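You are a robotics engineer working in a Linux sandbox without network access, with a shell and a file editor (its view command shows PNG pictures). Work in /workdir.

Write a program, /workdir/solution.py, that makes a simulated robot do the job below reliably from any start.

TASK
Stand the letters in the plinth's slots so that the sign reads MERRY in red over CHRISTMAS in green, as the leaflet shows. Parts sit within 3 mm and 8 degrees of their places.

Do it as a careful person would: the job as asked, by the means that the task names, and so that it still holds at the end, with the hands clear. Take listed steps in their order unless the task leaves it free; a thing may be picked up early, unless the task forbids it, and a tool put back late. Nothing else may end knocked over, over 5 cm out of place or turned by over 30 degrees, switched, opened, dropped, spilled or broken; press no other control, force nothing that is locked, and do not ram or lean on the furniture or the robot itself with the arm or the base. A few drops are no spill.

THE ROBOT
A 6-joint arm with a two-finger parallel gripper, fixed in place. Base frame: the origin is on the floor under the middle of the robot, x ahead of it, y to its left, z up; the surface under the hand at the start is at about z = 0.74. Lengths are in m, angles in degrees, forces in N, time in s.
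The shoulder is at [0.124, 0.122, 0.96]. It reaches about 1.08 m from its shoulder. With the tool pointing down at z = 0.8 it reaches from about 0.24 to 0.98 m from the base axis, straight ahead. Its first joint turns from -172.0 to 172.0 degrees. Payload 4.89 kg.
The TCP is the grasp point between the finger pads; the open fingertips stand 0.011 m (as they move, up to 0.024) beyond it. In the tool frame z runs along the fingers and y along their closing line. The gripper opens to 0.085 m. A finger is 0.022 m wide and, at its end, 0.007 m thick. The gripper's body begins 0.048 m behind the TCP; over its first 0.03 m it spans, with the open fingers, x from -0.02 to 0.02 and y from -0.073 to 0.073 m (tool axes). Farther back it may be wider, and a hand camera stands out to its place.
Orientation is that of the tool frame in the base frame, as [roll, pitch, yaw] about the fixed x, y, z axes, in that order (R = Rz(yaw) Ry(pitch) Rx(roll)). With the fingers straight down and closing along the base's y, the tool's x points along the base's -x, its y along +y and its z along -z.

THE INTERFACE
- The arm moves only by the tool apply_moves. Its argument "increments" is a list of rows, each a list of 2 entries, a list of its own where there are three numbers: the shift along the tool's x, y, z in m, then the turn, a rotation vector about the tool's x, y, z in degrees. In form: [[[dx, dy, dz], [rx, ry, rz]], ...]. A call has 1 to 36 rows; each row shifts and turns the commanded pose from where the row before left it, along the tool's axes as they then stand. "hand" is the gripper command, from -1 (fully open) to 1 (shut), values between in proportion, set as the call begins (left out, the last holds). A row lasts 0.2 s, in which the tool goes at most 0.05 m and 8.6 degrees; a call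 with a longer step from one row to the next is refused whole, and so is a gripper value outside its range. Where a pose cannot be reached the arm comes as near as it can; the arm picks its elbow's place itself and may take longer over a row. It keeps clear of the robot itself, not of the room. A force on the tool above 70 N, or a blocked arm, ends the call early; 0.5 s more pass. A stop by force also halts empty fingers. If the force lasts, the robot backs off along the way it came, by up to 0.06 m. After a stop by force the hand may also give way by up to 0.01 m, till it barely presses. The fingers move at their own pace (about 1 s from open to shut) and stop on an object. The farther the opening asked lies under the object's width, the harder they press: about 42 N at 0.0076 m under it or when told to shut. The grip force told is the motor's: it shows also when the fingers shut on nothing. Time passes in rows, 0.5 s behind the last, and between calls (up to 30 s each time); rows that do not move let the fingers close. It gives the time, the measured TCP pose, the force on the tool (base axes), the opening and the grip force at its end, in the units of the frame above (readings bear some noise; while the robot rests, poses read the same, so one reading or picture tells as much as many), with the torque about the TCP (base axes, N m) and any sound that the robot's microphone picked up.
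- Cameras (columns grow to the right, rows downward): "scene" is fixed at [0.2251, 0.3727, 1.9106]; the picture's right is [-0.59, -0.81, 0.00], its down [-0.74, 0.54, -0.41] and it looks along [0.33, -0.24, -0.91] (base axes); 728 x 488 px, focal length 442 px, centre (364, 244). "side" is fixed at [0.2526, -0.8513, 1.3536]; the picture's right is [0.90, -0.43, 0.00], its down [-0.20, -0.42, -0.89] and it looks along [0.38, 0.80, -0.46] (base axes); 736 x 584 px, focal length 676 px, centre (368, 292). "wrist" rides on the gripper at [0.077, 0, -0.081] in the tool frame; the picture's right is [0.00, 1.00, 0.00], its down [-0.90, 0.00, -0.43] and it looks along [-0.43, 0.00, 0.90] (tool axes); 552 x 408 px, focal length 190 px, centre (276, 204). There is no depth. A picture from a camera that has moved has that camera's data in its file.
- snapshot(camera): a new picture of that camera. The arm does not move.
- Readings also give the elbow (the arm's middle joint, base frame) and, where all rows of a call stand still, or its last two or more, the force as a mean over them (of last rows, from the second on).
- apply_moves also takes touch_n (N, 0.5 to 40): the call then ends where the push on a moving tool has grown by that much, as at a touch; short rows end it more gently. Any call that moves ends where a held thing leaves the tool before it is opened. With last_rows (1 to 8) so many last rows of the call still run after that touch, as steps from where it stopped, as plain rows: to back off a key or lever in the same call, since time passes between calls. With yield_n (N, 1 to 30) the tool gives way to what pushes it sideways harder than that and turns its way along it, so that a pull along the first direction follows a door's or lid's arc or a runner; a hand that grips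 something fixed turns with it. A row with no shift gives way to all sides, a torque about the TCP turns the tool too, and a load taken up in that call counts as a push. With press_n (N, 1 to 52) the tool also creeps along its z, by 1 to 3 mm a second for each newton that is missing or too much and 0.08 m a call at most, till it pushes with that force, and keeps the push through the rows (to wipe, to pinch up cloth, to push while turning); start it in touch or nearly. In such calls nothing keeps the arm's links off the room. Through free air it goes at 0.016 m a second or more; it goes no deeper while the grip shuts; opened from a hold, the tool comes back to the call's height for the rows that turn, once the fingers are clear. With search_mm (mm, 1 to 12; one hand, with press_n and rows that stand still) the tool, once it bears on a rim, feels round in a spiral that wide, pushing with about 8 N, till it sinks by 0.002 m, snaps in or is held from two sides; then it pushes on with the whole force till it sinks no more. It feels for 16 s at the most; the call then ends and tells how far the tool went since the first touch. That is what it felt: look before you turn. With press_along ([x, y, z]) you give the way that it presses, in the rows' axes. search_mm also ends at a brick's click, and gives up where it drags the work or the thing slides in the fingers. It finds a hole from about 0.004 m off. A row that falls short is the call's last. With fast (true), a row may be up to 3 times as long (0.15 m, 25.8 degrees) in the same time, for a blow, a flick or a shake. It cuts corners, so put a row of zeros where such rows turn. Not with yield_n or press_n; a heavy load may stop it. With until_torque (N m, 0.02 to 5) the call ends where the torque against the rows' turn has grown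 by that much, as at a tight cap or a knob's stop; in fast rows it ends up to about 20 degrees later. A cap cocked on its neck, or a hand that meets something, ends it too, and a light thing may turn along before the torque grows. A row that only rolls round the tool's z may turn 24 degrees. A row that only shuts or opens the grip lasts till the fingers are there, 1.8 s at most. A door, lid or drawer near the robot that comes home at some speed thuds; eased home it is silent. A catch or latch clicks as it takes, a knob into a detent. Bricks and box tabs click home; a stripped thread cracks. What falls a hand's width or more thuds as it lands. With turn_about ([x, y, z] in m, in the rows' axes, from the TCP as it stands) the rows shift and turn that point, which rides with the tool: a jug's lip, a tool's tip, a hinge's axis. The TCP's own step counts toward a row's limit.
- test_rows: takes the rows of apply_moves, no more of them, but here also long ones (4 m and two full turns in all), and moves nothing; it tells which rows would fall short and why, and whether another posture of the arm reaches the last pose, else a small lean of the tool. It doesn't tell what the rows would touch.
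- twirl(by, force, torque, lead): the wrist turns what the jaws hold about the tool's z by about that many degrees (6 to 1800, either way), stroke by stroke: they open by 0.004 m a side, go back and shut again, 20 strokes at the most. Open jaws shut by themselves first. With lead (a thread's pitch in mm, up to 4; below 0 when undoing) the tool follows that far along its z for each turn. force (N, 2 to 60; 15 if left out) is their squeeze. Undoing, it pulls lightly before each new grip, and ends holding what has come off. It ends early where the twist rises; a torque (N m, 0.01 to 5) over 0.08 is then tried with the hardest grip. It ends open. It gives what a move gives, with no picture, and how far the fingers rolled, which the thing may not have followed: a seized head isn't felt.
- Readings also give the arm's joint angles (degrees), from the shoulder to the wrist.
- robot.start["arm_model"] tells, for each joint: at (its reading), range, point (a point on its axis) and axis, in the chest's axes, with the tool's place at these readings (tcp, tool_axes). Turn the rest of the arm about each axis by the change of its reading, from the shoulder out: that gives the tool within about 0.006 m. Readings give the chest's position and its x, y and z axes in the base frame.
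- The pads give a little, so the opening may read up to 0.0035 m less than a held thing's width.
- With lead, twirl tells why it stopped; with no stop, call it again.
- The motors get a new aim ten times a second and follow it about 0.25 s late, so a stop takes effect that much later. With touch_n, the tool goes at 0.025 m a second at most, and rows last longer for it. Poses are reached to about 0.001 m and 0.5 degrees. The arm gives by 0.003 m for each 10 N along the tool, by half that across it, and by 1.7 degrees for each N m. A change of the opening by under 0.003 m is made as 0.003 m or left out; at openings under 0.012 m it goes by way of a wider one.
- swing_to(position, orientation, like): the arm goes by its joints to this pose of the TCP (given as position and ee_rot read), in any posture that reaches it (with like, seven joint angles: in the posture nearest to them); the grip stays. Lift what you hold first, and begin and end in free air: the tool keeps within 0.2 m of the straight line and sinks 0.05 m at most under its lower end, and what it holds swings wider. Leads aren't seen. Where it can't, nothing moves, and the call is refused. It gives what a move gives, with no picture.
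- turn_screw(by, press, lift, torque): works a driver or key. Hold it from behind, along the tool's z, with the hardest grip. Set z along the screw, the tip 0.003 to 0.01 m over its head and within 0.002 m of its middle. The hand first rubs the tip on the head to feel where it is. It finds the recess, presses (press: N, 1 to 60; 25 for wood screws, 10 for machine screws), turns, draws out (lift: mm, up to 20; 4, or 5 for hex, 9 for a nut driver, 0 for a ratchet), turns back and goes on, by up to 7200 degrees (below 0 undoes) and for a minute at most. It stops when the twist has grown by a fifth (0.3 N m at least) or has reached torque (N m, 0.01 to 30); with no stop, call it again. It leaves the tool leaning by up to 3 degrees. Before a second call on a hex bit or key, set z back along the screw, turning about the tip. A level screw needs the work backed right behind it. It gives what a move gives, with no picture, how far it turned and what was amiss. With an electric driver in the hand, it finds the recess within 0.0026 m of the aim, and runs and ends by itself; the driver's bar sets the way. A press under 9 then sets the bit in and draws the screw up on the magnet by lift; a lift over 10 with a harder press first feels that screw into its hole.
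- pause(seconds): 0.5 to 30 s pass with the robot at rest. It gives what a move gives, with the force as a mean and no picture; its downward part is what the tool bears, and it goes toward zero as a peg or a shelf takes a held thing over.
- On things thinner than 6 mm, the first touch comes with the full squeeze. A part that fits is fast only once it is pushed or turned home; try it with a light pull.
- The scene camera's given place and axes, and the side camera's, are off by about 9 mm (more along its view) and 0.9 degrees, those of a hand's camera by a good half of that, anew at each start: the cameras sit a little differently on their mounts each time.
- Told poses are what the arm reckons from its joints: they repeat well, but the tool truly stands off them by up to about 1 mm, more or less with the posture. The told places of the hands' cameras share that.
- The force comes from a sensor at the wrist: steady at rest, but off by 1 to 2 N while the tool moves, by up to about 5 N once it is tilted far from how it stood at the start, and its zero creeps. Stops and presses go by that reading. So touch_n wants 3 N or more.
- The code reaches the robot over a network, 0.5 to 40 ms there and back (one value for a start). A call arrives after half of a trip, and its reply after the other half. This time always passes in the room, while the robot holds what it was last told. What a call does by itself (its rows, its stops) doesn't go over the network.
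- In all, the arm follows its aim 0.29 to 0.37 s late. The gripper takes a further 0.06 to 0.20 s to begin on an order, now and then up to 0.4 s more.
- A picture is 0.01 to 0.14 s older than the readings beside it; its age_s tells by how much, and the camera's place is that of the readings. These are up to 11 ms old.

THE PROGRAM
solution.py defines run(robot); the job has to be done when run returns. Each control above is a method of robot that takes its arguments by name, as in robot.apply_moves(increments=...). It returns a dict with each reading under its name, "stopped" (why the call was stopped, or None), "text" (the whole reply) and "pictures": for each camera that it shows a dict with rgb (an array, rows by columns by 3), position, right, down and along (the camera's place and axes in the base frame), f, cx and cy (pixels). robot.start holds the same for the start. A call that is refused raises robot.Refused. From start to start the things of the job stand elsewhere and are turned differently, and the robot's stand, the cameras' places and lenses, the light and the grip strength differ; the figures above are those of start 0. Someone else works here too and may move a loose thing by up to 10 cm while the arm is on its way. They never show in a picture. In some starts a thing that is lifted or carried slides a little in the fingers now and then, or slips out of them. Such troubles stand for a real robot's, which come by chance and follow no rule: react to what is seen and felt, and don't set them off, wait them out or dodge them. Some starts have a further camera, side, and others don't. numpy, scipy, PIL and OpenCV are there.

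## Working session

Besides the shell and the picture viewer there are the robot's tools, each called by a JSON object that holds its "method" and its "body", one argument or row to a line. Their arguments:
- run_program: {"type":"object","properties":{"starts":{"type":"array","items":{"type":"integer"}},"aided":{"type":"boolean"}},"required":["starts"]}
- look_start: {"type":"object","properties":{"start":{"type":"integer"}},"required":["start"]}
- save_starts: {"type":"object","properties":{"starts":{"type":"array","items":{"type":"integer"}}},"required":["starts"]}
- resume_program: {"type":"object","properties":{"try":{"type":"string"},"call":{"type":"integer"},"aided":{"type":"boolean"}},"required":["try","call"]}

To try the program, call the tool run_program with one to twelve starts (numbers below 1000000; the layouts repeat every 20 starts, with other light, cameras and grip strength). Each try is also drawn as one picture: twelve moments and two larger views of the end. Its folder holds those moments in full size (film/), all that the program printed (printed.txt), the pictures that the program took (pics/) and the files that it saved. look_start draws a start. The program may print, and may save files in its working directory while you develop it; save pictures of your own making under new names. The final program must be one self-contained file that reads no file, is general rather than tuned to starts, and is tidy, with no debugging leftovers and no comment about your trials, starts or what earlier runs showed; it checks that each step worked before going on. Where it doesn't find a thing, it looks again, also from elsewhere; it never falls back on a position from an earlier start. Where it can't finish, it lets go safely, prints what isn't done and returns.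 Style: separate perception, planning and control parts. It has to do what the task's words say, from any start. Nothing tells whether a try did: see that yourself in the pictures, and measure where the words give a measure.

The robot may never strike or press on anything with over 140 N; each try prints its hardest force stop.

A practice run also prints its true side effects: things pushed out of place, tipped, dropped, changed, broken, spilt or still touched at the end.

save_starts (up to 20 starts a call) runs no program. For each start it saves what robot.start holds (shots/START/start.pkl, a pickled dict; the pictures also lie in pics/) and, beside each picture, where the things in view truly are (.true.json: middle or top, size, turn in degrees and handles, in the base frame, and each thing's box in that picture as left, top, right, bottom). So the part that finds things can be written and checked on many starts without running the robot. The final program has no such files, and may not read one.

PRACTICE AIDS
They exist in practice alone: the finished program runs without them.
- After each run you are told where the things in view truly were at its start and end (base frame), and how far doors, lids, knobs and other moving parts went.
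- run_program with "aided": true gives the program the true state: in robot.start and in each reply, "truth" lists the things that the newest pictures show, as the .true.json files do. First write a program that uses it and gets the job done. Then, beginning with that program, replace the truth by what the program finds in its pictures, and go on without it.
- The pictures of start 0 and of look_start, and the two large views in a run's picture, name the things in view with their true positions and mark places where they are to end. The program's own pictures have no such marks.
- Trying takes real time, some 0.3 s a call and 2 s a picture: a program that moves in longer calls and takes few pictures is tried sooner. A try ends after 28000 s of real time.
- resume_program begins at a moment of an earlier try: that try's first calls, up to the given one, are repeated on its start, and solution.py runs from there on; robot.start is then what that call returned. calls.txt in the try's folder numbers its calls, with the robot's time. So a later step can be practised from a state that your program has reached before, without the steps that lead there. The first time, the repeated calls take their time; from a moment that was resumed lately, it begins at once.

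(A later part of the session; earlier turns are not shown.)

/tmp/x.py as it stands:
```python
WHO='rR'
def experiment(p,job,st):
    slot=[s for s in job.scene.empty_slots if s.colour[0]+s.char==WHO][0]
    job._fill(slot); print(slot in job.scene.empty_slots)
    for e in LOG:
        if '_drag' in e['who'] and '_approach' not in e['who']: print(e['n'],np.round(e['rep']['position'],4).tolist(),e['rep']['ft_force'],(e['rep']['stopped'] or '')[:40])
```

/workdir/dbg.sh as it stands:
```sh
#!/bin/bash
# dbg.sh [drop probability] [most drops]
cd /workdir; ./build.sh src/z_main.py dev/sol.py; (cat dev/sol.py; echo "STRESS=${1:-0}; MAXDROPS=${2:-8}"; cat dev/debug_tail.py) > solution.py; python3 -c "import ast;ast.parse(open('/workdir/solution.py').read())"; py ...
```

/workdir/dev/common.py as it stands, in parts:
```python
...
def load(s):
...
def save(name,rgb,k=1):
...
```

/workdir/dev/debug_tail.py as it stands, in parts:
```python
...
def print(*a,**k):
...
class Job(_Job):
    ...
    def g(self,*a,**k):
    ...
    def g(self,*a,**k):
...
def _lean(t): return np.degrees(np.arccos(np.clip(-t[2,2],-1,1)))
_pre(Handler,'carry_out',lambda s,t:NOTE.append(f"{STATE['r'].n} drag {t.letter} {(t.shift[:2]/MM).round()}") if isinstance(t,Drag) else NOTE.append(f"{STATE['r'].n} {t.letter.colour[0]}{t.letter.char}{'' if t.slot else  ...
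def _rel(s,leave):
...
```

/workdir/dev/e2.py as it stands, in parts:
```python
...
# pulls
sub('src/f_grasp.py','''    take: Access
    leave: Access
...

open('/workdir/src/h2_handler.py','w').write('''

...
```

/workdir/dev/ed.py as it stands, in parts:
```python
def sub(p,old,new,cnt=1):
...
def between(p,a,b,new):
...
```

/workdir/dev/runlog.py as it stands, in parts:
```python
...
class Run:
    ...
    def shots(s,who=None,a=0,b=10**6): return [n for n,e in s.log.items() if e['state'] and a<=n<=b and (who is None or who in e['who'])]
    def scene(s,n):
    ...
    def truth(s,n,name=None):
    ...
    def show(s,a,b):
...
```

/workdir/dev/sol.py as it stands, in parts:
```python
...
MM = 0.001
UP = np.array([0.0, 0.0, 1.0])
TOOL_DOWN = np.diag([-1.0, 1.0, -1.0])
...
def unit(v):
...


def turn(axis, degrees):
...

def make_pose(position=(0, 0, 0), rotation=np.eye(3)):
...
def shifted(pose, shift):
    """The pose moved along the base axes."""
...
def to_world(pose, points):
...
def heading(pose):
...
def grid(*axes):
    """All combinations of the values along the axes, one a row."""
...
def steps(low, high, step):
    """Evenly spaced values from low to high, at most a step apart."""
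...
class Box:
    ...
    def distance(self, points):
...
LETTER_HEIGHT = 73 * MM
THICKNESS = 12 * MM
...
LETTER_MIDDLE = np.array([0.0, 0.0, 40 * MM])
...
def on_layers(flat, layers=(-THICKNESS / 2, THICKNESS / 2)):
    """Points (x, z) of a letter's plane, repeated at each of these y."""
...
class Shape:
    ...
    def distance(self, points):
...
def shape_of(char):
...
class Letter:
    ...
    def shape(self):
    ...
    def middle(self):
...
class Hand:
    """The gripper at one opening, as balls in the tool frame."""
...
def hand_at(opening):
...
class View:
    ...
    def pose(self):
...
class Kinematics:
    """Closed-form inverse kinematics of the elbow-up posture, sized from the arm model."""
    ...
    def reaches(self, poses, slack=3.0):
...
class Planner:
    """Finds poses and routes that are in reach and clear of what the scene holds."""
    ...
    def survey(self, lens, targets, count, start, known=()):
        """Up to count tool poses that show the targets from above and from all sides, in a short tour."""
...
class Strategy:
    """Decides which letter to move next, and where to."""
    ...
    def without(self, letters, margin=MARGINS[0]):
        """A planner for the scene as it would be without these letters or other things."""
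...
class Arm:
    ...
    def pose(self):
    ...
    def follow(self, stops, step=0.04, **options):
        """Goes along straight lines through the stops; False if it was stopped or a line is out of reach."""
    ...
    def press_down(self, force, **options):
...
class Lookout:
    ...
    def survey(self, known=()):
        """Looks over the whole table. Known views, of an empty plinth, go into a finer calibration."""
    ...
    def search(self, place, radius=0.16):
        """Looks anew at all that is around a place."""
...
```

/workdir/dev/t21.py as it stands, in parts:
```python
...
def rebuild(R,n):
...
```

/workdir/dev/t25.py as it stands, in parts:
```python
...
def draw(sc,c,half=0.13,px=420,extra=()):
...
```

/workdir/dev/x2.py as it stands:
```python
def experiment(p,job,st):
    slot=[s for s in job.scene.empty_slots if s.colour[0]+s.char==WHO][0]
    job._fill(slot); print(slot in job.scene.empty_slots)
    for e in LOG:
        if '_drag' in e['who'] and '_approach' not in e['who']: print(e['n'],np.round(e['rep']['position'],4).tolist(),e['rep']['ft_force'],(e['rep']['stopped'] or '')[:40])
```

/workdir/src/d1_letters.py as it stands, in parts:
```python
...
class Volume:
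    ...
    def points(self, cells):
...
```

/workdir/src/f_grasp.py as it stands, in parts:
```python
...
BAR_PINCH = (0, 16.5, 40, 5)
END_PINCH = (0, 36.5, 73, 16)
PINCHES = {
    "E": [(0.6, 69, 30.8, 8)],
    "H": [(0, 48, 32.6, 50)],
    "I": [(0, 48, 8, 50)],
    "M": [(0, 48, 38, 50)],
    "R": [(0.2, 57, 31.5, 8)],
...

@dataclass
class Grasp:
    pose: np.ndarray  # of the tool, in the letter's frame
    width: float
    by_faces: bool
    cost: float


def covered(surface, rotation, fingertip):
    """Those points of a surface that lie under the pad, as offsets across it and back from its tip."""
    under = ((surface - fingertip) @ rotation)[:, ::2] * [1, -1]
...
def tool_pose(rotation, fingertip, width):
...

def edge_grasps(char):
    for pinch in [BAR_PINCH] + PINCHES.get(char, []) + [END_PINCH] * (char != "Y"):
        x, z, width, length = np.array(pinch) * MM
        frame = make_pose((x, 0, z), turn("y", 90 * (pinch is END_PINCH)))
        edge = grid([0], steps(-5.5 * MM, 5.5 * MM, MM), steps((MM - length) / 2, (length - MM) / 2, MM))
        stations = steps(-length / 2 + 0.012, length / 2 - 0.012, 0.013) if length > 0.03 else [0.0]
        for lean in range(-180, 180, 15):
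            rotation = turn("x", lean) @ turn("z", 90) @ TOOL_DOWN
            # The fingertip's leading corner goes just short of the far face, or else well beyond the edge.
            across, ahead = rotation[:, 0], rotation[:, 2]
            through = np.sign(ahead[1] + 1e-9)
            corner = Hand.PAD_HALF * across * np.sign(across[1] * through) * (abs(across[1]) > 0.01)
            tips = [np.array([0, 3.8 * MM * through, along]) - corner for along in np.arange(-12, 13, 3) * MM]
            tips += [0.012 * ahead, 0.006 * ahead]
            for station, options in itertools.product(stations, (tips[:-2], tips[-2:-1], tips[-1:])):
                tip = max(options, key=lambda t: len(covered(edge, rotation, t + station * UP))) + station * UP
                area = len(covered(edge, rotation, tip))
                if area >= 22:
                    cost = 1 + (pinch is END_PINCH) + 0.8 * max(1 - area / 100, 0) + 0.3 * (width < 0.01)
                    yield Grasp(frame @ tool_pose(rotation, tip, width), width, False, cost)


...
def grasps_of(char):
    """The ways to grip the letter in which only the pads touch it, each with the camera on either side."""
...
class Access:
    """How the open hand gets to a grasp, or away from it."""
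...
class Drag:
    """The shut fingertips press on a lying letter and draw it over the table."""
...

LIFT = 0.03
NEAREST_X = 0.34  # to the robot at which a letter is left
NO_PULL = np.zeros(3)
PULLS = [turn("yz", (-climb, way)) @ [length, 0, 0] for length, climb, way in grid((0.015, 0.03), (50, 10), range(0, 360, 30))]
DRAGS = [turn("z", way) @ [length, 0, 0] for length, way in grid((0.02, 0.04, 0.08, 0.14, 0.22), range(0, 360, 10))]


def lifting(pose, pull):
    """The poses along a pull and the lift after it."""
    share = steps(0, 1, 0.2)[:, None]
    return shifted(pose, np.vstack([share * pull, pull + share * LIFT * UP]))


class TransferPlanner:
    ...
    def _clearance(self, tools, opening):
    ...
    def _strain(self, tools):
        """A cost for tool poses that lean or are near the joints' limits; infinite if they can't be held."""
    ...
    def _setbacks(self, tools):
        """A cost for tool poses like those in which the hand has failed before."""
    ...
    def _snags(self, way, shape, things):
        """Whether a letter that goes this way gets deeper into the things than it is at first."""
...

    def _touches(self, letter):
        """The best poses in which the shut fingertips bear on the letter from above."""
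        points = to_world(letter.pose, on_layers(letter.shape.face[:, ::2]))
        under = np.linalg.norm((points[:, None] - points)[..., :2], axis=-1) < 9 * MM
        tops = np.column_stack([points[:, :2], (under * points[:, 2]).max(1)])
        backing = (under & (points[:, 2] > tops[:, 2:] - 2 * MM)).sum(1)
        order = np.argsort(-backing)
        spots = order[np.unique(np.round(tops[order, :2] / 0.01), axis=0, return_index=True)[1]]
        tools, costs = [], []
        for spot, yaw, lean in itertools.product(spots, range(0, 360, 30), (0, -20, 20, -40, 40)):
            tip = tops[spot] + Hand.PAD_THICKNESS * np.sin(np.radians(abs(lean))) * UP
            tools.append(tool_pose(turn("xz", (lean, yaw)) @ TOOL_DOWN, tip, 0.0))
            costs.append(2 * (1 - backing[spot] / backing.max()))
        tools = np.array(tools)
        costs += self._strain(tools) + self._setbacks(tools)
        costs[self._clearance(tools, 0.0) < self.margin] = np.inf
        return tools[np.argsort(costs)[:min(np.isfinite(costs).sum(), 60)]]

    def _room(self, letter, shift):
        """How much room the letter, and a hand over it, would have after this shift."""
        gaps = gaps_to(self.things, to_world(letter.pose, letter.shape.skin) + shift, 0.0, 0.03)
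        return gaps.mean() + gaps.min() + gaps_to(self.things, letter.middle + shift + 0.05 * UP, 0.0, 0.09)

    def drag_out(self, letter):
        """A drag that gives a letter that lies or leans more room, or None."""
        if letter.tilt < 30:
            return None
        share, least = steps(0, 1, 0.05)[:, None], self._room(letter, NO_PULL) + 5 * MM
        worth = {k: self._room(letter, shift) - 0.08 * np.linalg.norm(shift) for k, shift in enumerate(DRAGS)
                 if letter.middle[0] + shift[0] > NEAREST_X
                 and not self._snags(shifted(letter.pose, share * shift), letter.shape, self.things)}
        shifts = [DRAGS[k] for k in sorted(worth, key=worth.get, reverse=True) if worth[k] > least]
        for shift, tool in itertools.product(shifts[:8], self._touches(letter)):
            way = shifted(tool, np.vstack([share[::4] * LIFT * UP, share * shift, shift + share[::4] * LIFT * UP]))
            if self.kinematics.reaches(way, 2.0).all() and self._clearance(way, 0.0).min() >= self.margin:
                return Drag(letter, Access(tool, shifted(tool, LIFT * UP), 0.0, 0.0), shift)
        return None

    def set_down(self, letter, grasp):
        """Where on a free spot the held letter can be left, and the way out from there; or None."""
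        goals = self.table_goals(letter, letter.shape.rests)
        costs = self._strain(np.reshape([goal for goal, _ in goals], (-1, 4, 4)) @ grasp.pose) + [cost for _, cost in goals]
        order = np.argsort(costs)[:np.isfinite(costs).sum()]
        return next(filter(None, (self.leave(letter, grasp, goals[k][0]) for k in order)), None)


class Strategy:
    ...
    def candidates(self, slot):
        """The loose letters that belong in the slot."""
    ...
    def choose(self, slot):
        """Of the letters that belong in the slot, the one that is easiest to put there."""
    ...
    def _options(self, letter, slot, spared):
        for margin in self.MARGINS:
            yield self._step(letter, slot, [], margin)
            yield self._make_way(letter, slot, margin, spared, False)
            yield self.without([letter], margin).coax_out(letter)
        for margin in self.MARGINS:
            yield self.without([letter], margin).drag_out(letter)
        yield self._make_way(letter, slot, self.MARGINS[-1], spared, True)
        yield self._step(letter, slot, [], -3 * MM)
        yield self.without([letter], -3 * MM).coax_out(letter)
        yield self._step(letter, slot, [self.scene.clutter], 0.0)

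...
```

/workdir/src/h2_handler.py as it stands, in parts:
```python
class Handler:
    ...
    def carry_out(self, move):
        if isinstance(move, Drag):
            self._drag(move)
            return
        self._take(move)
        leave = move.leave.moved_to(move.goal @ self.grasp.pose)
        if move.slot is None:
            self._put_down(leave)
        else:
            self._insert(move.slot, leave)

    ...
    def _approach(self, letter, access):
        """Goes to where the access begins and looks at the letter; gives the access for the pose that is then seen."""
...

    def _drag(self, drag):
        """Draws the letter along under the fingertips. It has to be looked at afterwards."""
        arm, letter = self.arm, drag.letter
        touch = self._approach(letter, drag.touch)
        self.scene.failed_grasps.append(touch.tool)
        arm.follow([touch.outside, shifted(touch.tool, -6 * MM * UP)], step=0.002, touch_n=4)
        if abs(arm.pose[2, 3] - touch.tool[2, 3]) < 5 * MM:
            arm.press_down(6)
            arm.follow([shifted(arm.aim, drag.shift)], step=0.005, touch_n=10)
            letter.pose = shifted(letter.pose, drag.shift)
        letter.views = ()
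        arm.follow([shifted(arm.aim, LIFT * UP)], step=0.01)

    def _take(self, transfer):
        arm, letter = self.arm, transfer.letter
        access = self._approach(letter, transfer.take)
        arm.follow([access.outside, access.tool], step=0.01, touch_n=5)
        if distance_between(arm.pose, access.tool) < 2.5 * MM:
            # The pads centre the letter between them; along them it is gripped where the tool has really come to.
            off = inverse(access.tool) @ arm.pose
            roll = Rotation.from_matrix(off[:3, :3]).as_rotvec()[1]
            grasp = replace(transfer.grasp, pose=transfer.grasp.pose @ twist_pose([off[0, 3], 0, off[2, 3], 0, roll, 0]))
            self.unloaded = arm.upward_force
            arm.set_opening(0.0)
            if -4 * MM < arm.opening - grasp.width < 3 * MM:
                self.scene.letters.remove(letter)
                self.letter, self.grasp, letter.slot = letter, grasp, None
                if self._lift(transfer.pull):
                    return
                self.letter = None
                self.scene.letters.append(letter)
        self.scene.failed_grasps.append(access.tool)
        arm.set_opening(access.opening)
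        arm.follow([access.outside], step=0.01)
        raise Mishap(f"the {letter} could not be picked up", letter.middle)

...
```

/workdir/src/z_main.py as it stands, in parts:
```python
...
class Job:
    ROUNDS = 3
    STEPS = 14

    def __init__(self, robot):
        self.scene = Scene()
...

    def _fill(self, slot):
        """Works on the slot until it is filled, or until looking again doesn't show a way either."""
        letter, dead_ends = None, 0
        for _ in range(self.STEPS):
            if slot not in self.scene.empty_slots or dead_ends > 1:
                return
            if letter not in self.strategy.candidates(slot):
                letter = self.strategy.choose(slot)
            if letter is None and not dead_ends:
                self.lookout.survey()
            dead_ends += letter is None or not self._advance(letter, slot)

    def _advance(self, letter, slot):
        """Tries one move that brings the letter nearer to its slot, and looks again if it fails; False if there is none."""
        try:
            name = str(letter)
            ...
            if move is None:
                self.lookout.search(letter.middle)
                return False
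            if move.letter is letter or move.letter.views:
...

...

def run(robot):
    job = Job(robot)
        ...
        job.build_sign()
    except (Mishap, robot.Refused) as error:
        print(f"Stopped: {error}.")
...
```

```bash
cd /workdir/dev && export OMP_NUM_THREADS=1 OPENBLAS_NUM_THREADS=1; python3 -c "
from t21 import *
from t25 import draw
from t26 import track
R=Run('020_start56'); sc=rebuild(R,R.shots(None,197)[0]); St=Strategy(Planner(Kinematics(R.start),sc)); L=[l for l in sc.letters if str(l)=='red M'][0]
T=St.without([L],0.5*MM); sk=to_world(L.pose,L.shape.skin)
for d in (0,-.005,-.01,-.02,-.04): print(d,[(type(t).__name__,round(float(t.distance(sk+[d,0,0]).min())*1000,1)) for t in T.things if t.distance(sk+[d,0,0]).min()<0.01])
print([(n,t['centre'],t['yaw']) for n in range(1,130,8) for t in R.truth(n,'leaflet')][::3]); R.show(117,124); print(R.log[119]['rep']['joint angles'])
print([to_world(l[2],LETTER_MIDDLE).round(3) for l in R.log[118]['state']['letters'] if l[:2]==('red','M')] if R.log[118]['state'] else '')
"
```

```text
0 [('Box', -0.2), ('Box', -0.8)]
-0.005 [('Box', -1.8), ('Box', -0.4)]
-0.01 [('Box', -0.7), ('Box', 2.3)]
-0.02 [('Box', 8.0)]
-0.04 []
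[(25, [0.973, 0.137, 0.873], -93.0), (97, [0.973, 0.137, 0.873], -93.0), (121, [0.984, 0.137, 0.873], -94.0)]
117 follow<go<_approach<_take 15 [0.8644 0.1461 0.838 ] [ 178.   -2. -180.] F [ 0.  -0.2 -0.8] M [ 0.    0.01 -0.02] 0.0851 
118 pic _approach<_take<carry_out
119 follow<_take<carry_out 10 [0.8645 0.1483 0.7719] [179.  -5. 179.] F [-0.1  0.1 -0.8] M [-0.04 -0.01 -0.01] 0.0851 
120 set_opening<_take<carry_out 2 [0.8667 0.1447 0.7843] [178.  -4. 180.] F [ 1.9 -5.   4.9] M [ 0.42  0.16 -0.02] 0.0451 
121 set_opening<_take<carry_out 1 [0.8637 0.1479 0.7767] [179.  -5. 179.] F [-5.3 -2.   9.6] M [0.   0.04 0.02] 0.0192 
122 set_opening<_take<carry_out 1 [0.8637 0.148  0.7768] [179.  -5. 179.] F [-5.3 -2.4 10. ] M [ 0.02  0.   -0.01] 0.0192 
123 set_opening<_take<carry_out 2 [0.8635 0.148  0.7768] [179.  -5. 179.] F [-0.2 -0.3 -1.2] M [ 0.    0.01 -0.02] 0.0851 
124 follow<_take<carry_out 8 [0.8685 0.1485 0.8331] [179.  -5. 179.] F [ 0.  -0.7 -0.6] M [ 0.08  0.01 -0.02] 0.0851 
[0.7, 59.4, 0.0, 53.9, 108.8, 88.9, 1.4]
[array([0.872, 0.152, 0.761])]
```

```bash
cd /workdir && sed -n '/^def search_on_table/,$p' src/c_view.py
```

```text
def search_on_table(views, clues, low, high, headings, table):
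    """The best score, and the pose on the table at which the clues gather it.

    A clue is a function that gives an image for a view, with the points (x, y, z, weight) at which that is read.
    """
    cell = 3 * MM
    rim = int(max(np.hypot(x, y) for _, pattern in clues for x, y, _, _ in pattern) / cell) + 2
    nx, ny = ((np.array(high) - low) / cell).astype(int)
    xs, ys = low[0] + np.arange(-rim, nx + rim) * cell, low[1] + np.arange(-rim, ny + rim) * cell
    layers = []
    for image_of, pattern in clues:
        images, pattern = [image_of(view) for view in views], np.reshape(pattern, (-1, 4))
        for height in np.unique(pattern[:, 2]):
            plane = grid(xs, ys, [table + height])
            total, count = 0.0, 0.3
            for view, image in zip(views, images):
                seen = view.shows(plane)
                total, count = total + seen * sample(image, view.project(plane)), count + seen
            layers.append(((total / count).reshape(len(xs), len(ys)).astype(np.float32), pattern[pattern[:, 2] == height]))
    best = (-np.inf, None)
    for yaw in headings:
        score = np.zeros((nx, ny), np.float32)
        for layer, points in layers:
            offsets = np.round(points[:, :3] @ turn("z", yaw).T / cell).astype(int) + rim
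            for (i, j, _), weight in zip(offsets, points[:, 3]):
                score += np.float32(weight) * layer[i:i + nx, j:j + ny]
        i, j = np.unravel_index(score.argmax(), score.shape)
        if score[i, j] > best[0]:
            best = (float(score[i, j]), make_pose((xs[i + rim], ys[j + rim], table), turn("z", yaw)))
    return best


def find_plinth(views, empty, table, low=(0.42, -0.35), high=(0.92, 0.55)):
    """A rough pose of the plinth from its pale outline, its dark empty slots and the letters in the others, or None."""
    pale, paint = [], {}
    for slot in SLOTS:
        x, y, z = slot.middle
        share = 1.0 / len(SLOTS)
        if slot in empty:
            pale += [(x, y + d, z, -share / 2) for d in (-0.004, 0.004)]
            pale += [(x + dx, y + dy, z, share / 4) for dx, dy in ((0.015, 0), (-0.015, 0), (0, 0.023), (0, -0.023))]
        else:
            along, up = grid(steps(-0.021, 0.021, 0.003), (0.03, 0.05)).T
            inside = shape_of(slot.char).flat_distance(np.column_stack([along, up + TENON]), shape_of(slot.char).paint_field) < 0
            paint.setdefault(slot.colour, []).extend(
                (x, y - a, z + u, share * (hit / inside.sum() - 0.4 / len(inside))) for a, u, hit in zip(along, up, inside))
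    (x0, y0, _), (x1, y1, top) = PLINTH_BLOCKS[0]
    rim = [(x0, y, 1, 0) for y in steps(y0 + 0.02, y1 - 0.02, 0.04)]
    rim += [(x, y, 0, -np.sign(y)) for x in steps(x0 + 0.01, x1 - 0.01, 0.02) for y in (y0, y1)]
    pale += [(x + s * dx * 0.007, y + s * dy * 0.007, top, s / len(rim)) for x, y, dx, dy in rim for s in (-1, 1)]
    clues = [(lambda view: np.clip(view.brightness - 1, -0.5, 0.5) + view.wood * np.float32(0.3 / 255), pale)]
    clues += [(lambda view, colour=colour: view.paint[colour] / np.float32(255), paint[colour]) for colour in paint]
    score, pose = search_on_table(views, clues, low, high, steps(-45, 45, 1.5), table)
    return pose if score > 0.45 else None


def find_leaflet(views, plinth):
    """The pose of the leaflet from the edges of its white board, or None."""
    pattern = []
    for y in steps(-0.19, 0.19, 0.025):
        pattern += [(0.006, y, 0.006, 1.0), (-0.008, y, 0.0, -1.0)]
    for z, side in itertools.product(steps(0.02, 0.14, 0.02), (-1, 1)):
        x = z * LEAFLET_RUN / LEAFLET_HEIGHT
        pattern += [(x, side * (LEAFLET_HALF - 0.006), z, 1.0), (x, side * (LEAFLET_HALF + 0.008), z, -1.0)]
    clue = (lambda view: np.clip(view.brightness, 0.8, 1.4) - view.wood * np.float32(0.3 / 255), pattern)
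    x, y, table = plinth[:3, 3]
    score, pose = search_on_table(views, [clue], (x + 0.075, y - 0.2), (x + 0.3, y + 0.2), steps(-24, 24, 2), table)
    return pose if score > 0.04 * len(pattern) else None


def slot_marks(view):
    """The middles of dark, slot-sized patches on bright wood."""
    red = view.rgb[..., 0].astype(np.float32)
    around = cv2.morphologyEx(red, cv2.MORPH_CLOSE, np.ones((23, 23)))
    dark = (red < 0.68 * around) & (around > 0.9 * view.exposure) & (view.clear > 0)
    _, _, stats, middles = cv2.connectedComponentsWithStats(dark.astype(np.uint8))
    area = stats[:, 4]
    return middles[(area > 15) & (area < 900) & (area > 0.4 * stats[:, 2] * stats[:, 3])]


def plinth_edges(slots, outline):
    """Points on the rims of slots and on the plinth's upper edges, each with the way into the wood."""
    edges = []
    for slot, side in itertools.product(slots, (-1, 1)):
        x, y, z = slot.middle
        edges += [(x + side * SLOT_HALF[0], y + t * SLOT_HALF[1], z, side, 0, 0) for t in (-0.6, -0.2, 0.2, 0.6)]
        edges += [(x + t * SLOT_HALF[0], y + side * SLOT_HALF[1], z, 0, side, 0) for t in (-0.4, 0, 0.4)]
    if outline:
        (x0, y0, _), (x1, y1, z) = PLINTH_BLOCKS[0]
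        edges += [(x0, y, z, 1, 0, 0) for y in steps(y0 + 0.01, y1 - 0.01, 0.01)]
        edges += [(x, y, z, 0, -np.sign(y), 0) for x in steps(x0 + 0.005, x1 - 0.005, 0.01) for y in (y0, y1)]
    edges = np.array(edges)
    return edges[:, :3], edges[:, 3:]


def measure_edges(view, points, inward, reach, blockers):
    """Finds, near where the points show, the step up to bright wood: which are found, where, and the normals."""
    at = view.project(points)
    along = unit(view.project(points + np.cross(UP, inward) * MM) - at)
    normal = along[:, ::-1] * [1, -1]
    normal *= np.sign(dot(view.project(points + inward * MM) - at, normal))[:, None]
    offsets = np.arange(-reach - 2, reach + 2.01, 0.25)
    lines = at[:, None] + offsets[:, None] * normal[:, None]
    profile = sample(view.rgb[..., 0].astype(np.float32), lines)
    rise = np.maximum(profile[:, 4:] - profile[:, :-4], 0)
    peak = (rise * np.exp(-(offsets[2:-2] / (2 * reach)) ** 2))[:, 6:-6].argmax(1) + 6
    window = np.take_along_axis(rise, peak[:, None] + np.arange(-5, 6), 1)
    place = offsets[2:-2][peak] + (window ** 2 @ np.arange(-5, 6)) / ((window ** 2).sum(1) + 1e-6) * 0.25
    found = (window.max(1) > 0.1 * view.exposure) & (np.abs(place) < reach - 0.2)
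    found &= view.shows(points + 2 * MM * UP, blockers) & (sample(view.clear, lines[:, [0, -1]]).min(1) > 0)
    for paint in view.paint.values():
        found &= sample(paint, lines[:, ::2]).max(1) < 128
    return found, at + place[:, None] * normal, normal


def moved_on_table(pose, change):
    """The pose after a shift along its axes and, last in the list, a turn about its z in radians."""
    shift = np.zeros(3)
    shift[:len(change) - 1] = change[:-1]
    return pose @ make_pose(shift, turn("z", np.degrees(change[-1])))


def calibrate(lens, views, plinth):
    """Fits the camera's mount and the plinth's pose to the slots in all views; the pose, or None."""
    middles = np.array([slot.middle for slot in SLOTS])
    marks = [slot_marks(view) for view in views]

    def shown(view, state, points):
        world = to_world(moved_on_table(plinth, state[6:]), points)
        return lens.pixels(to_local(view.told @ twist_pose(state[:6]), world))

    def solve(misfit, state, scale):
        prior = np.r_[[1 / 0.01] * 3, [1 / 0.02] * 3, 0, 0, 1 / 0.01, 0] * 0.2
        return least_squares(lambda s: np.r_[misfit(s), s * prior], state, loss="cauchy", f_scale=scale, x_scale=0.01)

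    state = np.r_[lens.error, np.zeros(4)]
    for radius in (16, 8, 3):
        pairs = []
        for view, found in zip(views, marks):
            if len(found):
                apart = np.linalg.norm(shown(view, state, middles)[:, None] - found, axis=2)
                near = (apart.min(1) < radius) & (apart.argmin(0)[apart.argmin(1)] == np.arange(len(middles)))
                if near.sum() >= 3:
                    pairs.append((view, middles[near], found[apart.argmin(1)[near]]))
        if len(pairs) < 5:
            return None
        state = solve(lambda s: np.concatenate([(shown(v, s, p) - q).ravel() for v, p, q in pairs]), state, radius / 6).x

    points, inward = plinth_edges(SLOTS, outline=False)
    for _ in range(2):
        lens.adopt(state[:6], views)
        pose = moved_on_table(plinth, state[6:])
        seen = [(view, *measure_edges(view, to_world(pose, points), inward @ pose[:3, :3].T, 2.0, plinth_boxes(pose)))
                for view, _, _ in pairs]
        fit = solve(lambda s: np.concatenate([dot(shown(v, s, points[ok]) - at[ok], n[ok]) for v, ok, at, n in seen]),
                    state, 0.4)
        state = fit.x
    lens.adopt(state[:6], views)
    return moved_on_table(plinth, state[6:]) if len(fit.fun) > 300 and np.median(np.abs(fit.fun)) < 0.5 else None
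```

```bash
cd /workdir/dev && export OMP_NUM_THREADS=1 OPENBLAS_NUM_THREADS=1; cat > e.py <<'EOF'
from ed import *
F='src/f_grasp.py'; Z='src/z_main.py'
between(F,"        share, least = steps(0, 1, 0.05)","            if self.kinematics.reaches(way, 2.0).all() and self._clearance(way, 0.0)",'''        least = self._room(letter, NO_PULL) + 5 * MM
        worth = [self._room(letter, way[-1]) - 0.08 * np.linalg.norm(way[-1]) for way in DRAGS]
        ways = [DRAGS[k] for k in np.argsort(worth)[::-1] if worth[k] > least and letter.middle[0] + DRAGS[k][-1, 0] > NEAREST_X
                and not self._snags(shifted(letter.pose, DRAGS[k]), letter.shape, self.things)]
        for way, tool in itertools.product(ways[:8], self._touches(letter)):
            tools = np.concatenate([lifting(tool, NO_PULL), shifted(tool, way), lifting(shifted(tool, way[-1]), NO_PULL)])
''')
sub(F,'''            if self.kinematics.reaches(way, 2.0).all() and self._clearance(way, 0.0).min() >= self.margin:
                return Drag(letter, Access(tool, shifted(tool, LIFT * UP), 0.0, 0.0), shift)''','''            if self.kinematics.reaches(tools, 2.0).all() and self._clearance(tools, 0.0).min() >= self.margin:
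                return Drag(letter, Access(tool, shifted(tool, LIFT * UP), 0.0, 0.0), way[-1])''')
between(F,"DRAGS = [","\n\ndef lifting",'''# The shifts along each drag. Its first stretch is left out, as the letter may touch something where it lies.
DRAGS = [np.r_[0, steps(0.015, length, 0.008)][:, None] * turn("z", way)[:, 0]
         for length, way in grid((0.02, 0.04, 0.08, 0.14, 0.22), range(0, 360, 10))]
''')
between(Z,"    def _fill(self, slot):","    def _advance(",'''    def _fill(self, slot):
        """Works on the slot until it is filled, or until a new survey doesn't show a way either."""
        letter, surveyed = None, False
        for _ in range(self.STEPS):
            if slot not in self.scene.empty_slots:
                return
            if letter not in self.strategy.candidates(slot):
                letter = self.strategy.choose(slot)
            if letter is None or not self._advance(letter, slot):
                if surveyed:
                    return
                self.lookout.survey()
                surveyed = True

''')
sub(Z,'''                self.lookout.search(letter.middle)
                return False''','''                return False''')
sub(Z,"    STEPS = 14","    STEPS = 18")
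sub(Z,"    except (Mishap, robot.Refused) as error:","    except Exception as error:  # whatever it is, the hand has to let go safely")
sub('dev/debug_tail.py',"def run(robot):",'''_bs=Job.build_sign
def _bs2(s):
    try: _bs(s)
    except Exception: traceback.print_exc(file=sys.stdout,limit=-3); raise
Job.build_sign=_bs2
def run(robot):''')
EOF
python3 e.py; cd ..; ./dbg.sh; cd dev; python3 t21.py 020_start56 197 rM 2>/dev/null | tr '\n' '|'; for a in "013_start28 406 gC" "013_start25 295 rR" "013_start21 485 gI"; do python3 t21.py $a 2>/dev/null| grep -m1 drag; done; (echo "WHO='rM'"; cat x2.py) > /tmp/x.py; python3 -c "
from runlog import *
R=Run('020_start56'); print(R.shots('inspect',140,200))"
```

```text
[0.8867 0.1792 0.7571] 88.71365607587872|None 0|None 0|None 0|None 1|None 1|None 1|drag red M [-39.   7.   0.] lean 0 at [-14.  27.  40.] 1|drag red M [-39.   7.   0.] lean 0 at [-5. 24. 34.] 2|None 2|None 2|None 2|None 2|drag green C [ -70. -121.    0.] lean 0 at [  2. -30.  10.] 1
drag red R [-17.  10.   0.] lean 0 at [ -0. -30.  10.] 2
drag green I [-69.  40.   0.] lean 0 at [  0. -31.   9.] 1
[147, 149, 172, 174, 196, 198]
```

```bash
cd /workdir/dev && export OMP_NUM_THREADS=1 OPENBLAS_NUM_THREADS=1; python3 mkresume.py 020_start56 149 /tmp/x.py
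```

```text
(no output)
```

{"method": "resume_program", "body": {
  "try": "020_start56",
  "call": 149,
  "aided": true
}}

```text
start 56: the program ran to its end; ended at 893 s after 339 calls; force stops 0; side effects: none; picture: runs/021_start56/film.png
truly, at the start (base frame, m): red letter m middle [0.557, 0.358, 0.776], turned 67.0 degrees; red letter e middle [0.883, -0.208, 0.776], turned 117.0 degrees; red letter r middle [0.534, -0.122, 0.746], turned -111.0 degrees; red letter r middle [0.684, -0.246, 0.782], turned -90.0 degrees; red letter y middle [1.005, -0.274, 0.776], turned 29.0 degrees; green letter c middle [0.615, 0.264, 0.776], turned -89.0 degrees; green letter h middle [0.565, 0.556, 0.776], turned 151.0 degrees; green letter r middle [0.549, -0.241, 0.776], turned 90.0 degrees; green letter i middle [0.978, -0.174, 0.776], turned -65.0 degrees; green letter s middle [0.904, 0.414, 0.776], turned -165.0 degrees; green letter t middle [0.651, 0.577, 0.776], turned 71.0 degrees; green letter m middle [0.582, 0.191, 0.776], turned -121.0 degrees; green letter a middle [0.658, -0.127, 0.776], turned 5.0 degrees; green letter s middle [0.574, 0.3, 0.776], turned -89.0 degrees; green letter n middle [0.624, 0.404, 0.782], turned -90.0 degrees; pale letter holder middle [0.714, 0.44, 0.75], turned -90.0 degrees
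truly, at the end (base frame, m): red letter m middle [0.865, 0.109, 0.746], turned -169.0 degrees; red letter e middle [0.883, -0.208, 0.776], turned 117.0 degrees; red letter r middle [0.534, -0.122, 0.746], turned -111.0 degrees; red letter r middle [0.684, -0.246, 0.782], turned -90.0 degrees; red letter y middle [1.005, -0.274, 0.776], turned 29.0 degrees; green letter c middle [0.615, 0.264, 0.776], turned -89.0 degrees; green letter h middle [0.565, 0.556, 0.776], turned 151.0 degrees; green letter r middle [0.549, -0.241, 0.776], turned 90.0 degrees; green letter i middle [0.978, -0.174, 0.776], turned -65.0 degrees; green letter s middle [0.904, 0.414, 0.776], turned -165.0 degrees; green letter t middle [0.651, 0.577, 0.776], turned 71.0 degrees; green letter m middle [0.582, 0.191, 0.776], turned -121.0 degrees; green letter a middle [0.658, -0.127, 0.776], turned 5.0 degrees; green letter s middle [0.574, 0.3, 0.776], turned -89.0 degrees; leaflet middle [0.992, 0.136, 0.873], turned -93.0 degrees; stepped sign plinth middle [0.734, 0.11, 0.781], turned -90.0 degrees
6 drag red M [-39.   7.]; ! red M is not where it was. 42 drag red M [-48. 132.]; ! red M is not where it was. 77 drag red M [-40.  69.]; ! red M is not where it was. 111 drag red M [-40.  69.]; ! red M is not as it was seen. 137 drag red M [-40.  69.]; ! red M is not where it was. 172 drag red M [-40.  69.]; ! red M is not where it was. 207 drag red M [-40.  69.]; ! red M is not where it was. 242 drag red M [-40.  69.]; ! red M is not where it was. 276 drag red M [-40.  69.]; ! red M is not where it was. 310 rM>t E73/0; ! True
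9 [0.8741, 0.1534, 0.792] [-0.1, -0.5, -0.3] stopped in row 18: the force on the tool
10 [0.8739, 0.1533, 0.7879] [-1.3, -0.2, 2.2] 
11 [0.8343, 0.1606, 0.7869] [0.5, -0.6, -0.3] 
12 [0.8341, 0.1606, 0.8168] [0.0, -0.1, -0.5] 
45 [0.8653, 0.1813, 0.7784] [-1.1, -0.2, 0.1] stopped in row 19: the force on the tool
46 [0.8647, 0.1816, 0.7774] [-4.0, -0.8, 4.7] 
47 [0.8158, 0.3119, 0.7762] [-1.0, -0.7, -0.3] 
48 [0.816, 0.312, 0.8064] [-0.8, -0.7, -0.7] 
80 [0.8675, 0.1896, 0.7799] [-0.8, -1.1, 0.5] stopped in row 19: the force on the tool
81 [0.8674, 0.1894, 0.7796] [-2.5, -1.6, 5.6] 
82 [0.8267, 0.2584, 0.7767] [-0.7, -0.9, -0.1] 
83 [0.8271, 0.2582, 0.8071] [-0.1, -0.4, -0.1] 
140 [0.8681, 0.1685, 0.783] [-0.7, -0.2, -0.1] stopped in row 21: the force on the tool
141 [0.8679, 0.1687, 0.7787] [-1.6, -0.3, 5.1] 
142 [0.8283, 0.2372, 0.776] [-0.1, -1.0, 0.1] 
143 [0.8282, 0.2371, 0.8061] [-0.4, -0.1, -1.0] 
175 [0.8686, 0.2202, 0.7765] [0.3, -0.7, -0.1] stopped in row 22: the force on the tool
176 [0.8686, 0.2202, 0.7763] [-1.1, -1.0, 5.4] 
177 [0.8283, 0.2897, 0.7735] [0.3, -0.9, -0.1] 
178 [0.8288, 0.2897, 0.8034] [0.0, -0.3, -0.6] 
210 [0.8709, 0.2053, 0.7819] [-0.1, -0.5, 0.2] stopped in row 19: the force on the tool
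211 [0.8709, 0.2054, 0.7818] [-2.4, -0.6, 5.5] 
212 [0.8309, 0.2746, 0.7783] [-0.3, -1.1, -0.5] 
213 [0.8307, 0.2745, 0.8081] [0.0, -0.4, -1.0] 
245 [0.8699, 0.2139, 0.7818] [-0.2, -0.2, 0.3] stopped in row 19: the force on the tool
246 [0.8699, 0.2139, 0.7817] [-2.2, -0.6, 5.7] 
247 [0.8302, 0.2828, 0.7781] [0.1, -1.1, -0.3] 
248 [0.8301, 0.2826, 0.8086] [0.0, -0.7, -1.2] 
279 [0.868, 0.2069, 0.7758] [0.0, -0.4, -0.5] stopped in row 20: the force on the tool
280 [0.868, 0.2069, 0.7757] [-1.6, -0.5, 5.6] 
281 [0.8568, 0.2272, 0.7757] [-0.2, -1.0, 0.1] stopped in row 7: the force on the tool 
282 [0.8567, 0.2269, 0.8056] [0.0, -1.0, -0.5] 
calls 339 cpu 47 t 893.4
```

```bash
cd /workdir/dev; export OMP_NUM_THREADS=1 OPENBLAS_NUM_THREADS=1; cat > t27.py <<'EOF'
import pickle,sys,numpy as np
from runlog import *
d=pickle.load(open(f'/workdir/runs/{sys.argv[1]}/log.pkl','rb')); last={}
for e in d['log']:
    t=e['rep'].get('truth') or []; t=t['things'] if isinstance(t,dict) else t
    for x in t:
        if x['name'] in sys.argv[2:] and (x['name'] not in last or np.abs(np.array(x['centre'])-last[x['name']]).max()>0.0015):
            last[x['name']]=np.array(x['centre']); print(e['n'],e['who'][1:3],x['name'][-8:],x['centre'],x['yaw'],x['tilt'],x['foot_top_z'])
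    if e['state'] and '_approach' in e['who']:
        for c,ch,p,k in e['state']['letters']:
            if f'{c} letter {ch.lower()}'==sys.argv[2]: print('    believed',e['n'],to_world(p,np.array([0,0,0.0365])).round(3),'normal',p[:3,1].round(2))
EOF
python3 t27.py 021_start56 "red letter m" leaflet; ls ../runs/021_start56/pics | tail -3; ls ../runs/021_start56/pics | wc -l
```

```text
1 ['set_opening', 'prepare'] letter m [0.887, 0.175, 0.759] 178.0 91 [0.739, 0.779]
1 ['set_opening', 'prepare'] leaflet [0.984, 0.137, 0.873] -94.0 0 [0.74, 1.005]
    believed 8 [0.886 0.175 0.758] normal [-0.8   0.06  0.6 ]
10 ['press_down', '_drag'] letter m [0.889, 0.175, 0.758] 179.0 91 [0.739, 0.777]
10 ['press_down', '_drag'] leaflet [0.989, 0.137, 0.873] -94.0 0 [0.74, 1.005]
    believed 44 [0.889 0.176 0.757] normal [-0.7   0.04  0.71]
47 ['follow', '_drag'] letter m [0.89, 0.18, 0.758] 177.0 91 [0.739, 0.777]
    believed 79 [0.889 0.182 0.758] normal [-0.66  0.12  0.74]
    believed 113 [0.886 0.182 0.761] normal [ 0.87 -0.06 -0.5 ]
    believed 139 [0.89  0.182 0.757] normal [ 0.68 -0.11 -0.72]
141 ['press_down', '_drag'] letter m [0.888, 0.177, 0.757] 177.0 91 [0.739, 0.775]
141 ['press_down', '_drag'] leaflet [0.991, 0.136, 0.873] -94.0 0 [0.74, 1.005]
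142 ['follow', '_drag'] letter m [0.89, 0.186, 0.758] 177.0 91 [0.739, 0.776]
    believed 174 [0.89  0.186 0.756] normal [ 0.65 -0.06 -0.76]
177 ['follow', '_drag'] letter m [0.887, 0.189, 0.756] 177.0 91 [0.739, 0.773]
    believed 209 [0.887 0.19  0.756] normal [-0.59  0.05  0.8 ]
    believed 244 [0.886 0.19  0.755] normal [ 0.61 -0.03 -0.79]
247 ['follow', '_drag'] letter m [0.877, 0.19, 0.746] 176.0 90 [0.74, 0.753]
    believed 278 [0.877 0.192 0.748] normal [ 0. -0.  1.]
281 ['follow', '_drag'] letter m [0.866, 0.21, 0.746] 176.0 90 [0.74, 0.753]
    believed 313 [0.866 0.211 0.747] normal [-0. -0. -1.]
317 ['follow', '_lift'] letter m [0.866, 0.211, 0.776] 176.0 90 [0.77, 0.783]
318 ['follow', 'go'] letter m [0.865, 0.109, 0.746] -169.0 90 [0.74, 0.753]
537_wrist.png
539_wrist.json
539_wrist.png
306
```

```bash
cd /workdir/dev && export OMP_NUM_THREADS=1 OPENBLAS_NUM_THREADS=1; cat > e.py <<'EOF'
from ed import *
F='src/f_grasp.py'; H='src/h2_handler.py'
between(F,"@dataclass\nclass Drag:","LIFT = 0.03",'''@dataclass
class Slide:
    """The shut fingertips move a letter over the table: pressed on its face, or pushing it from behind."""
    letter: Letter
    touch: Access
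    shift: np.ndarray
    pressed: bool


''')
sub(F,"# The shifts along each drag.","# The shifts along each slide.")
sub(F,"DRAGS = [","SLIDES = [")
sub(F,"         for length, way in grid((0.02, 0.04, 0.08, 0.14, 0.22), range(0, 360, 10))]","          for length, way in grid((0.02, 0.04, 0.08, 0.14, 0.2, 0.28), range(0, 360, 5))]")
between(F,"    def _touches(self, letter):","    def _room(self, letter, shift):",'''    def _fingertips_at(self, tips, costs, yaws):
        """The best poses in which the shut fingertips reach down to one of these points."""
        turns = grid((0, -20, 20, -40, 40), yaws)
        rotations = turn("xz", turns) @ TOOL_DOWN
        raised = Hand.PAD_THICKNESS * np.abs(np.sin(np.radians(turns[:, :1]))) * UP - hand_at(0.0).tip * rotations[..., 2]
        tools = make_pose(tips[:, None] + raised, rotations).reshape(-1, 4, 4)
        costs = np.repeat(costs, len(turns)) + self._strain(tools) + self._setbacks(tools)
        costs[self._clearance(tools, 0.0) < self.margin] = np.inf
        return tools[np.argsort(costs)[:min(np.isfinite(costs).sum(), 60)]]

    def _on_top(self, letter):
        """Poses of the fingertips on the upper face of a letter that lies flat, best where it is broad."""
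        face = to_world(letter.pose, letter.shape.face + [0, np.copysign(THICKNESS / 2, letter.pose[2, 1]), 0])
        backing = (np.linalg.norm(face[::5, None] - face, axis=-1) < 9 * MM).sum(1)
        return self._fingertips_at(face[::5], 2 * (1 - backing / backing.max()), range(0, 360, 30))

    def _behind(self, letter, shift):
        """Poses of the fingertips from which they push the letter along the shift, best in line with its middle."""
        skin, ahead, aside = to_world(letter.pose, letter.shape.skin), unit(shift), np.array([0, -6, 6, -12, 12]) * MM
        rear = letter.middle + (((skin - letter.middle) @ ahead).min() - 0.016) * ahead
        rear[2] = max(skin[:, 2].min(), self.scene.table) + 4 * MM
        yaws = np.degrees(np.arctan2(ahead[1], ahead[0])) + np.arange(0, 360, 90)
        return self._fingertips_at(rear + aside[:, None] * np.cross(UP, ahead), 100 * np.abs(aside), yaws)

''')
between(F,"    def drag_out(self, letter):","    def set_down(self, letter, grasp):",'''    def slide_out(self, letter):
        """A slide that gives a letter that lies or leans more room, or None."""
        if letter.tilt < 30:
            return None
        flat, least = abs(letter.pose[2, 1]) > 0.95, self._room(letter, NO_PULL) + 5 * MM
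        worth = [self._room(letter, way[-1]) - 0.08 * np.linalg.norm(way[-1]) for way in SLIDES]
        ways = [SLIDES[k] for k in np.argsort(worth)[::-1] if worth[k] > least]
        ways = [way for way in ways if letter.middle[0] + way[-1, 0] > NEAREST_X
                and not self._snags(shifted(letter.pose, way), letter.shape, self.things)]
        on_top = self._on_top(letter) if flat and ways else None
        for way in ways[:8 if flat else 60]:
            for tool in on_top if flat else self._behind(letter, way[-1]):
                tools = np.concatenate([lifting(tool, NO_PULL), shifted(tool, way), lifting(shifted(tool, way[-1]), NO_PULL)])
                if self.kinematics.reaches(tools, 2.0).all() and self._clearance(tools, 0.0).min() >= self.margin:
                    return Slide(letter, Access(tool, shifted(tool, 2 * LIFT * UP), 0.0, 0.0), way[-1], flat)
        return None

''')
sub(F,"drag_out(letter)","slide_out(letter)")
# end pinch
sub(F,'''def edge_grasps(char):
    for pinch in [BAR_PINCH] + PINCHES.get(char, []) + [END_PINCH] * (char != "Y"):
''','''def spans_top(shape, tool, width):
    """Whether a pad that closes on the letter's top bears on both sides of its middle."""
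    top = on_layers(shape.face[shape.face[:, 2] > LETTER_HEIGHT - 5 * MM, ::2], (-4 * MM, 0.0, 4 * MM))
    tip = to_world(tool, hand_at(width).tip * UP)
    return all(len(covered(top[side * top[:, 0] > MM], tool[:3, :3], tip)) for side in (-1, 1))


def edge_grasps(char):
    for pinch in [BAR_PINCH, *PINCHES.get(char, []), END_PINCH]:
''')
sub(F,'''                if area >= 22:
                    cost = 1 + (pinch is END_PINCH) + 0.8 * max(1 - area / 100, 0) + 0.3 * (width < 0.01)
                    yield Grasp(frame @ tool_pose(rotation, tip, width), width, False, cost)''','''                tool = frame @ tool_pose(rotation, tip, width)
                if area >= 22 and (pinch is not END_PINCH or spans_top(shape_of(char), tool, width)):
                    cost = 1 + (pinch is END_PINCH) + 0.8 * max(1 - area / 100, 0) + 0.3 * (width < 0.01)
                    yield Grasp(tool, width, False, cost)''')
between(H,"    def _drag(self, drag):","    def _take(self, transfer):",'''    def _slide(self, slide):
        """Moves the letter along with the fingertips. It has to be looked at afterwards."""
        arm, letter = self.arm, slide.letter
        touch = self._approach(letter, slide.touch)
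        self.scene.failed_grasps.append(touch.tool)
        arm.follow([touch.outside, shifted(touch.tool, -6 * MM * slide.pressed * UP)], step=0.002, touch_n=4)
        if abs(arm.pose[2, 3] - touch.tool[2, 3]) < 3 * MM:
            start = arm.pose[:3, 3]
            if slide.pressed:
                arm.press_down(6)
            arm.follow([shifted(arm.aim, slide.shift)], step=0.005, touch_n=15 if slide.pressed else 5)
            letter.pose = shifted(letter.pose, (arm.pose[:3, 3] - start) * [1, 1, 0])
        letter.views = ()
        arm.follow([shifted(arm.aim, LIFT * UP)], step=0.01)

''')
sub(H,'''        if isinstance(move, Drag):
            self._drag(move)''','''        if isinstance(move, Slide):
            self._slide(move)''')
sub('dev/debug_tail.py',"isinstance(t,Drag)","isinstance(t,Slide)"); sub('dev/debug_tail.py',"'_drag'","'_slide'"); sub('dev/debug_tail.py',"} drag {","} {'drag' if t.pressed else 'push'} {")
sub('dev/t21.py',"isinstance(t,Drag)","isinstance(t,Slide)"); sub('dev/x2.py',"'_drag'","'_slide'")
EOF
python3 -c "
from runlog import *
print({c:sum(g.width>0.07 for g in grasps_of(c)) for c in 'ACEHIMRSTY'})"; python3 e.py; cd ..; ./dbg.sh; cd dev; python3 -c "
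from runlog import *
print({c:sum(g.width>0.07 for g in grasps_of(c)) for c in 'ACEHIMRSTY'})
print({c:sum(g.width>0.07 and abs(g.pose[1,2])>0.99 for g in grasps_of(c)) for c in 'ACEHIMRSTY'})"; python3 t21.py 020_start56 197 rM 2>/dev/null | tr '\n' '|'; python3 t21.py 020_start56 115 rM 2>/dev/null | tr '\n' '|'; echo; for a in "013_start28 406 gC" "013_start25 295 rR" "013_start21 485 gI"; do python3 t21.py $a 2>/dev/null| grep -m1 drag; done
```

```text
{'A': np.int64(144), 'C': np.int64(144), 'E': np.int64(144), 'H': np.int64(144), 'I': np.int64(144), 'M': np.int64(144), 'R': np.int64(144), 'S': np.int64(144), 'T': np.int64(144), 'Y': np.int64(0)}
{'A': np.int64(144), 'C': np.int64(144), 'E': np.int64(144), 'H': np.int64(82), 'I': np.int64(144), 'M': np.int64(32), 'R': np.int64(144), 'S': np.int64(144), 'T': np.int64(144), 'Y': np.int64(82)}
{'A': np.int64(12), 'C': np.int64(12), 'E': np.int64(12), 'H': np.int64(12), 'I': np.int64(12), 'M': np.int64(0), 'R': np.int64(12), 'S': np.int64(12), 'T': np.int64(12), 'Y': np.int64(12)}
[0.8867 0.1792 0.7571] 88.71365607587872|None 0|None 0|None 0|None 0|None 0|None 0|None 2|None 3|None 3|None 3|None 3|None 3|[0.8738 0.1523 0.7584] 91.08797343407942|None 0|None 0|None 0|None 0|None 0|None 0|None 2|None 3|None 3|None 3|None 3|None 3|
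drag green C [-46. -66.   0.] lean 0 at [  2. -30.  14.] 1
drag red R [-17.  10.   0.] lean 0 at [  2. -30.  10.] 2
drag green I [-69.  40.   0.] lean 0 at [  4. -30.   9.] 1
```

```bash
cd /workdir/dev && export OMP_NUM_THREADS=1 OPENBLAS_NUM_THREADS=1; sed -i 's/LETTER_HEIGHT - 5 \* MM, ::2/LETTER_HEIGHT - 7 * MM, ::2/' ../src/f_grasp.py; cd ..; ./dbg.sh; cd dev; python3 -c "
from t21 import *
from t25 import draw
print({c:int(sum(g.width>0.07 and abs(g.pose[1,2])>0.99 for g in grasps_of(c))) for c in 'HMY'})
R=Run('020_start56'); sc=rebuild(R,R.shots(None,115)[0]); St=Strategy(Planner(Kinematics(R.start),sc)); L=[l for l in sc.letters if str(l)=='red M'][0]
T=St.without([L],0.5*MM); print(T._room(L,NO_PULL),sc.leaflet[:3,3],heading(sc.leaflet))
ok=[(round(float(T._room(L,s[-1])),3),(s[-1,:2]*1000).round().tolist(),len(T._behind(L,s[-1]))) for s in SLIDES if not T._snags(shifted(L.pose,s),L.shape,T.things)]; print(len(ok),sorted(ok)[-8:], [o for o in ok if o[2]][-10:])
save('a',draw(sc,L.middle,half=0.33,px=500))
"
```

```text
{'H': 12, 'M': 12, 'Y': 12}
0.04665295302353807 [0.8747 0.1421 0.7395] -2.0
111 [(0.105, [-21.0, 77.0], 0), (0.106, [-31.0, 26.0], 0), (0.106, [-28.0, 28.0], 0), (0.106, [-26.0, 31.0], 0), (0.108, [-27.0, 75.0], 0), (0.109, [-35.0, -197.0], 0), (0.114, [-36.0, 135.0], 0), (0.117, [-24.0, 138.0], 0)] [(0.045, [-0.0, -20.0], 8), (0.05, [0.0, 40.0], 3), (0.052, [-3.0, -40.0], 3), (0.054, [0.0, 80.0], 3), (0.058, [-7.0, -80.0], 3), (0.059, [0.0, 140.0], 3), (0.066, [-12.0, -139.0], 3), (0.068, [0.0, 200.0], 3), (0.075, [-17.0, -199.0], 3), (0.075, [-24.0, -279.0], 3)]
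```

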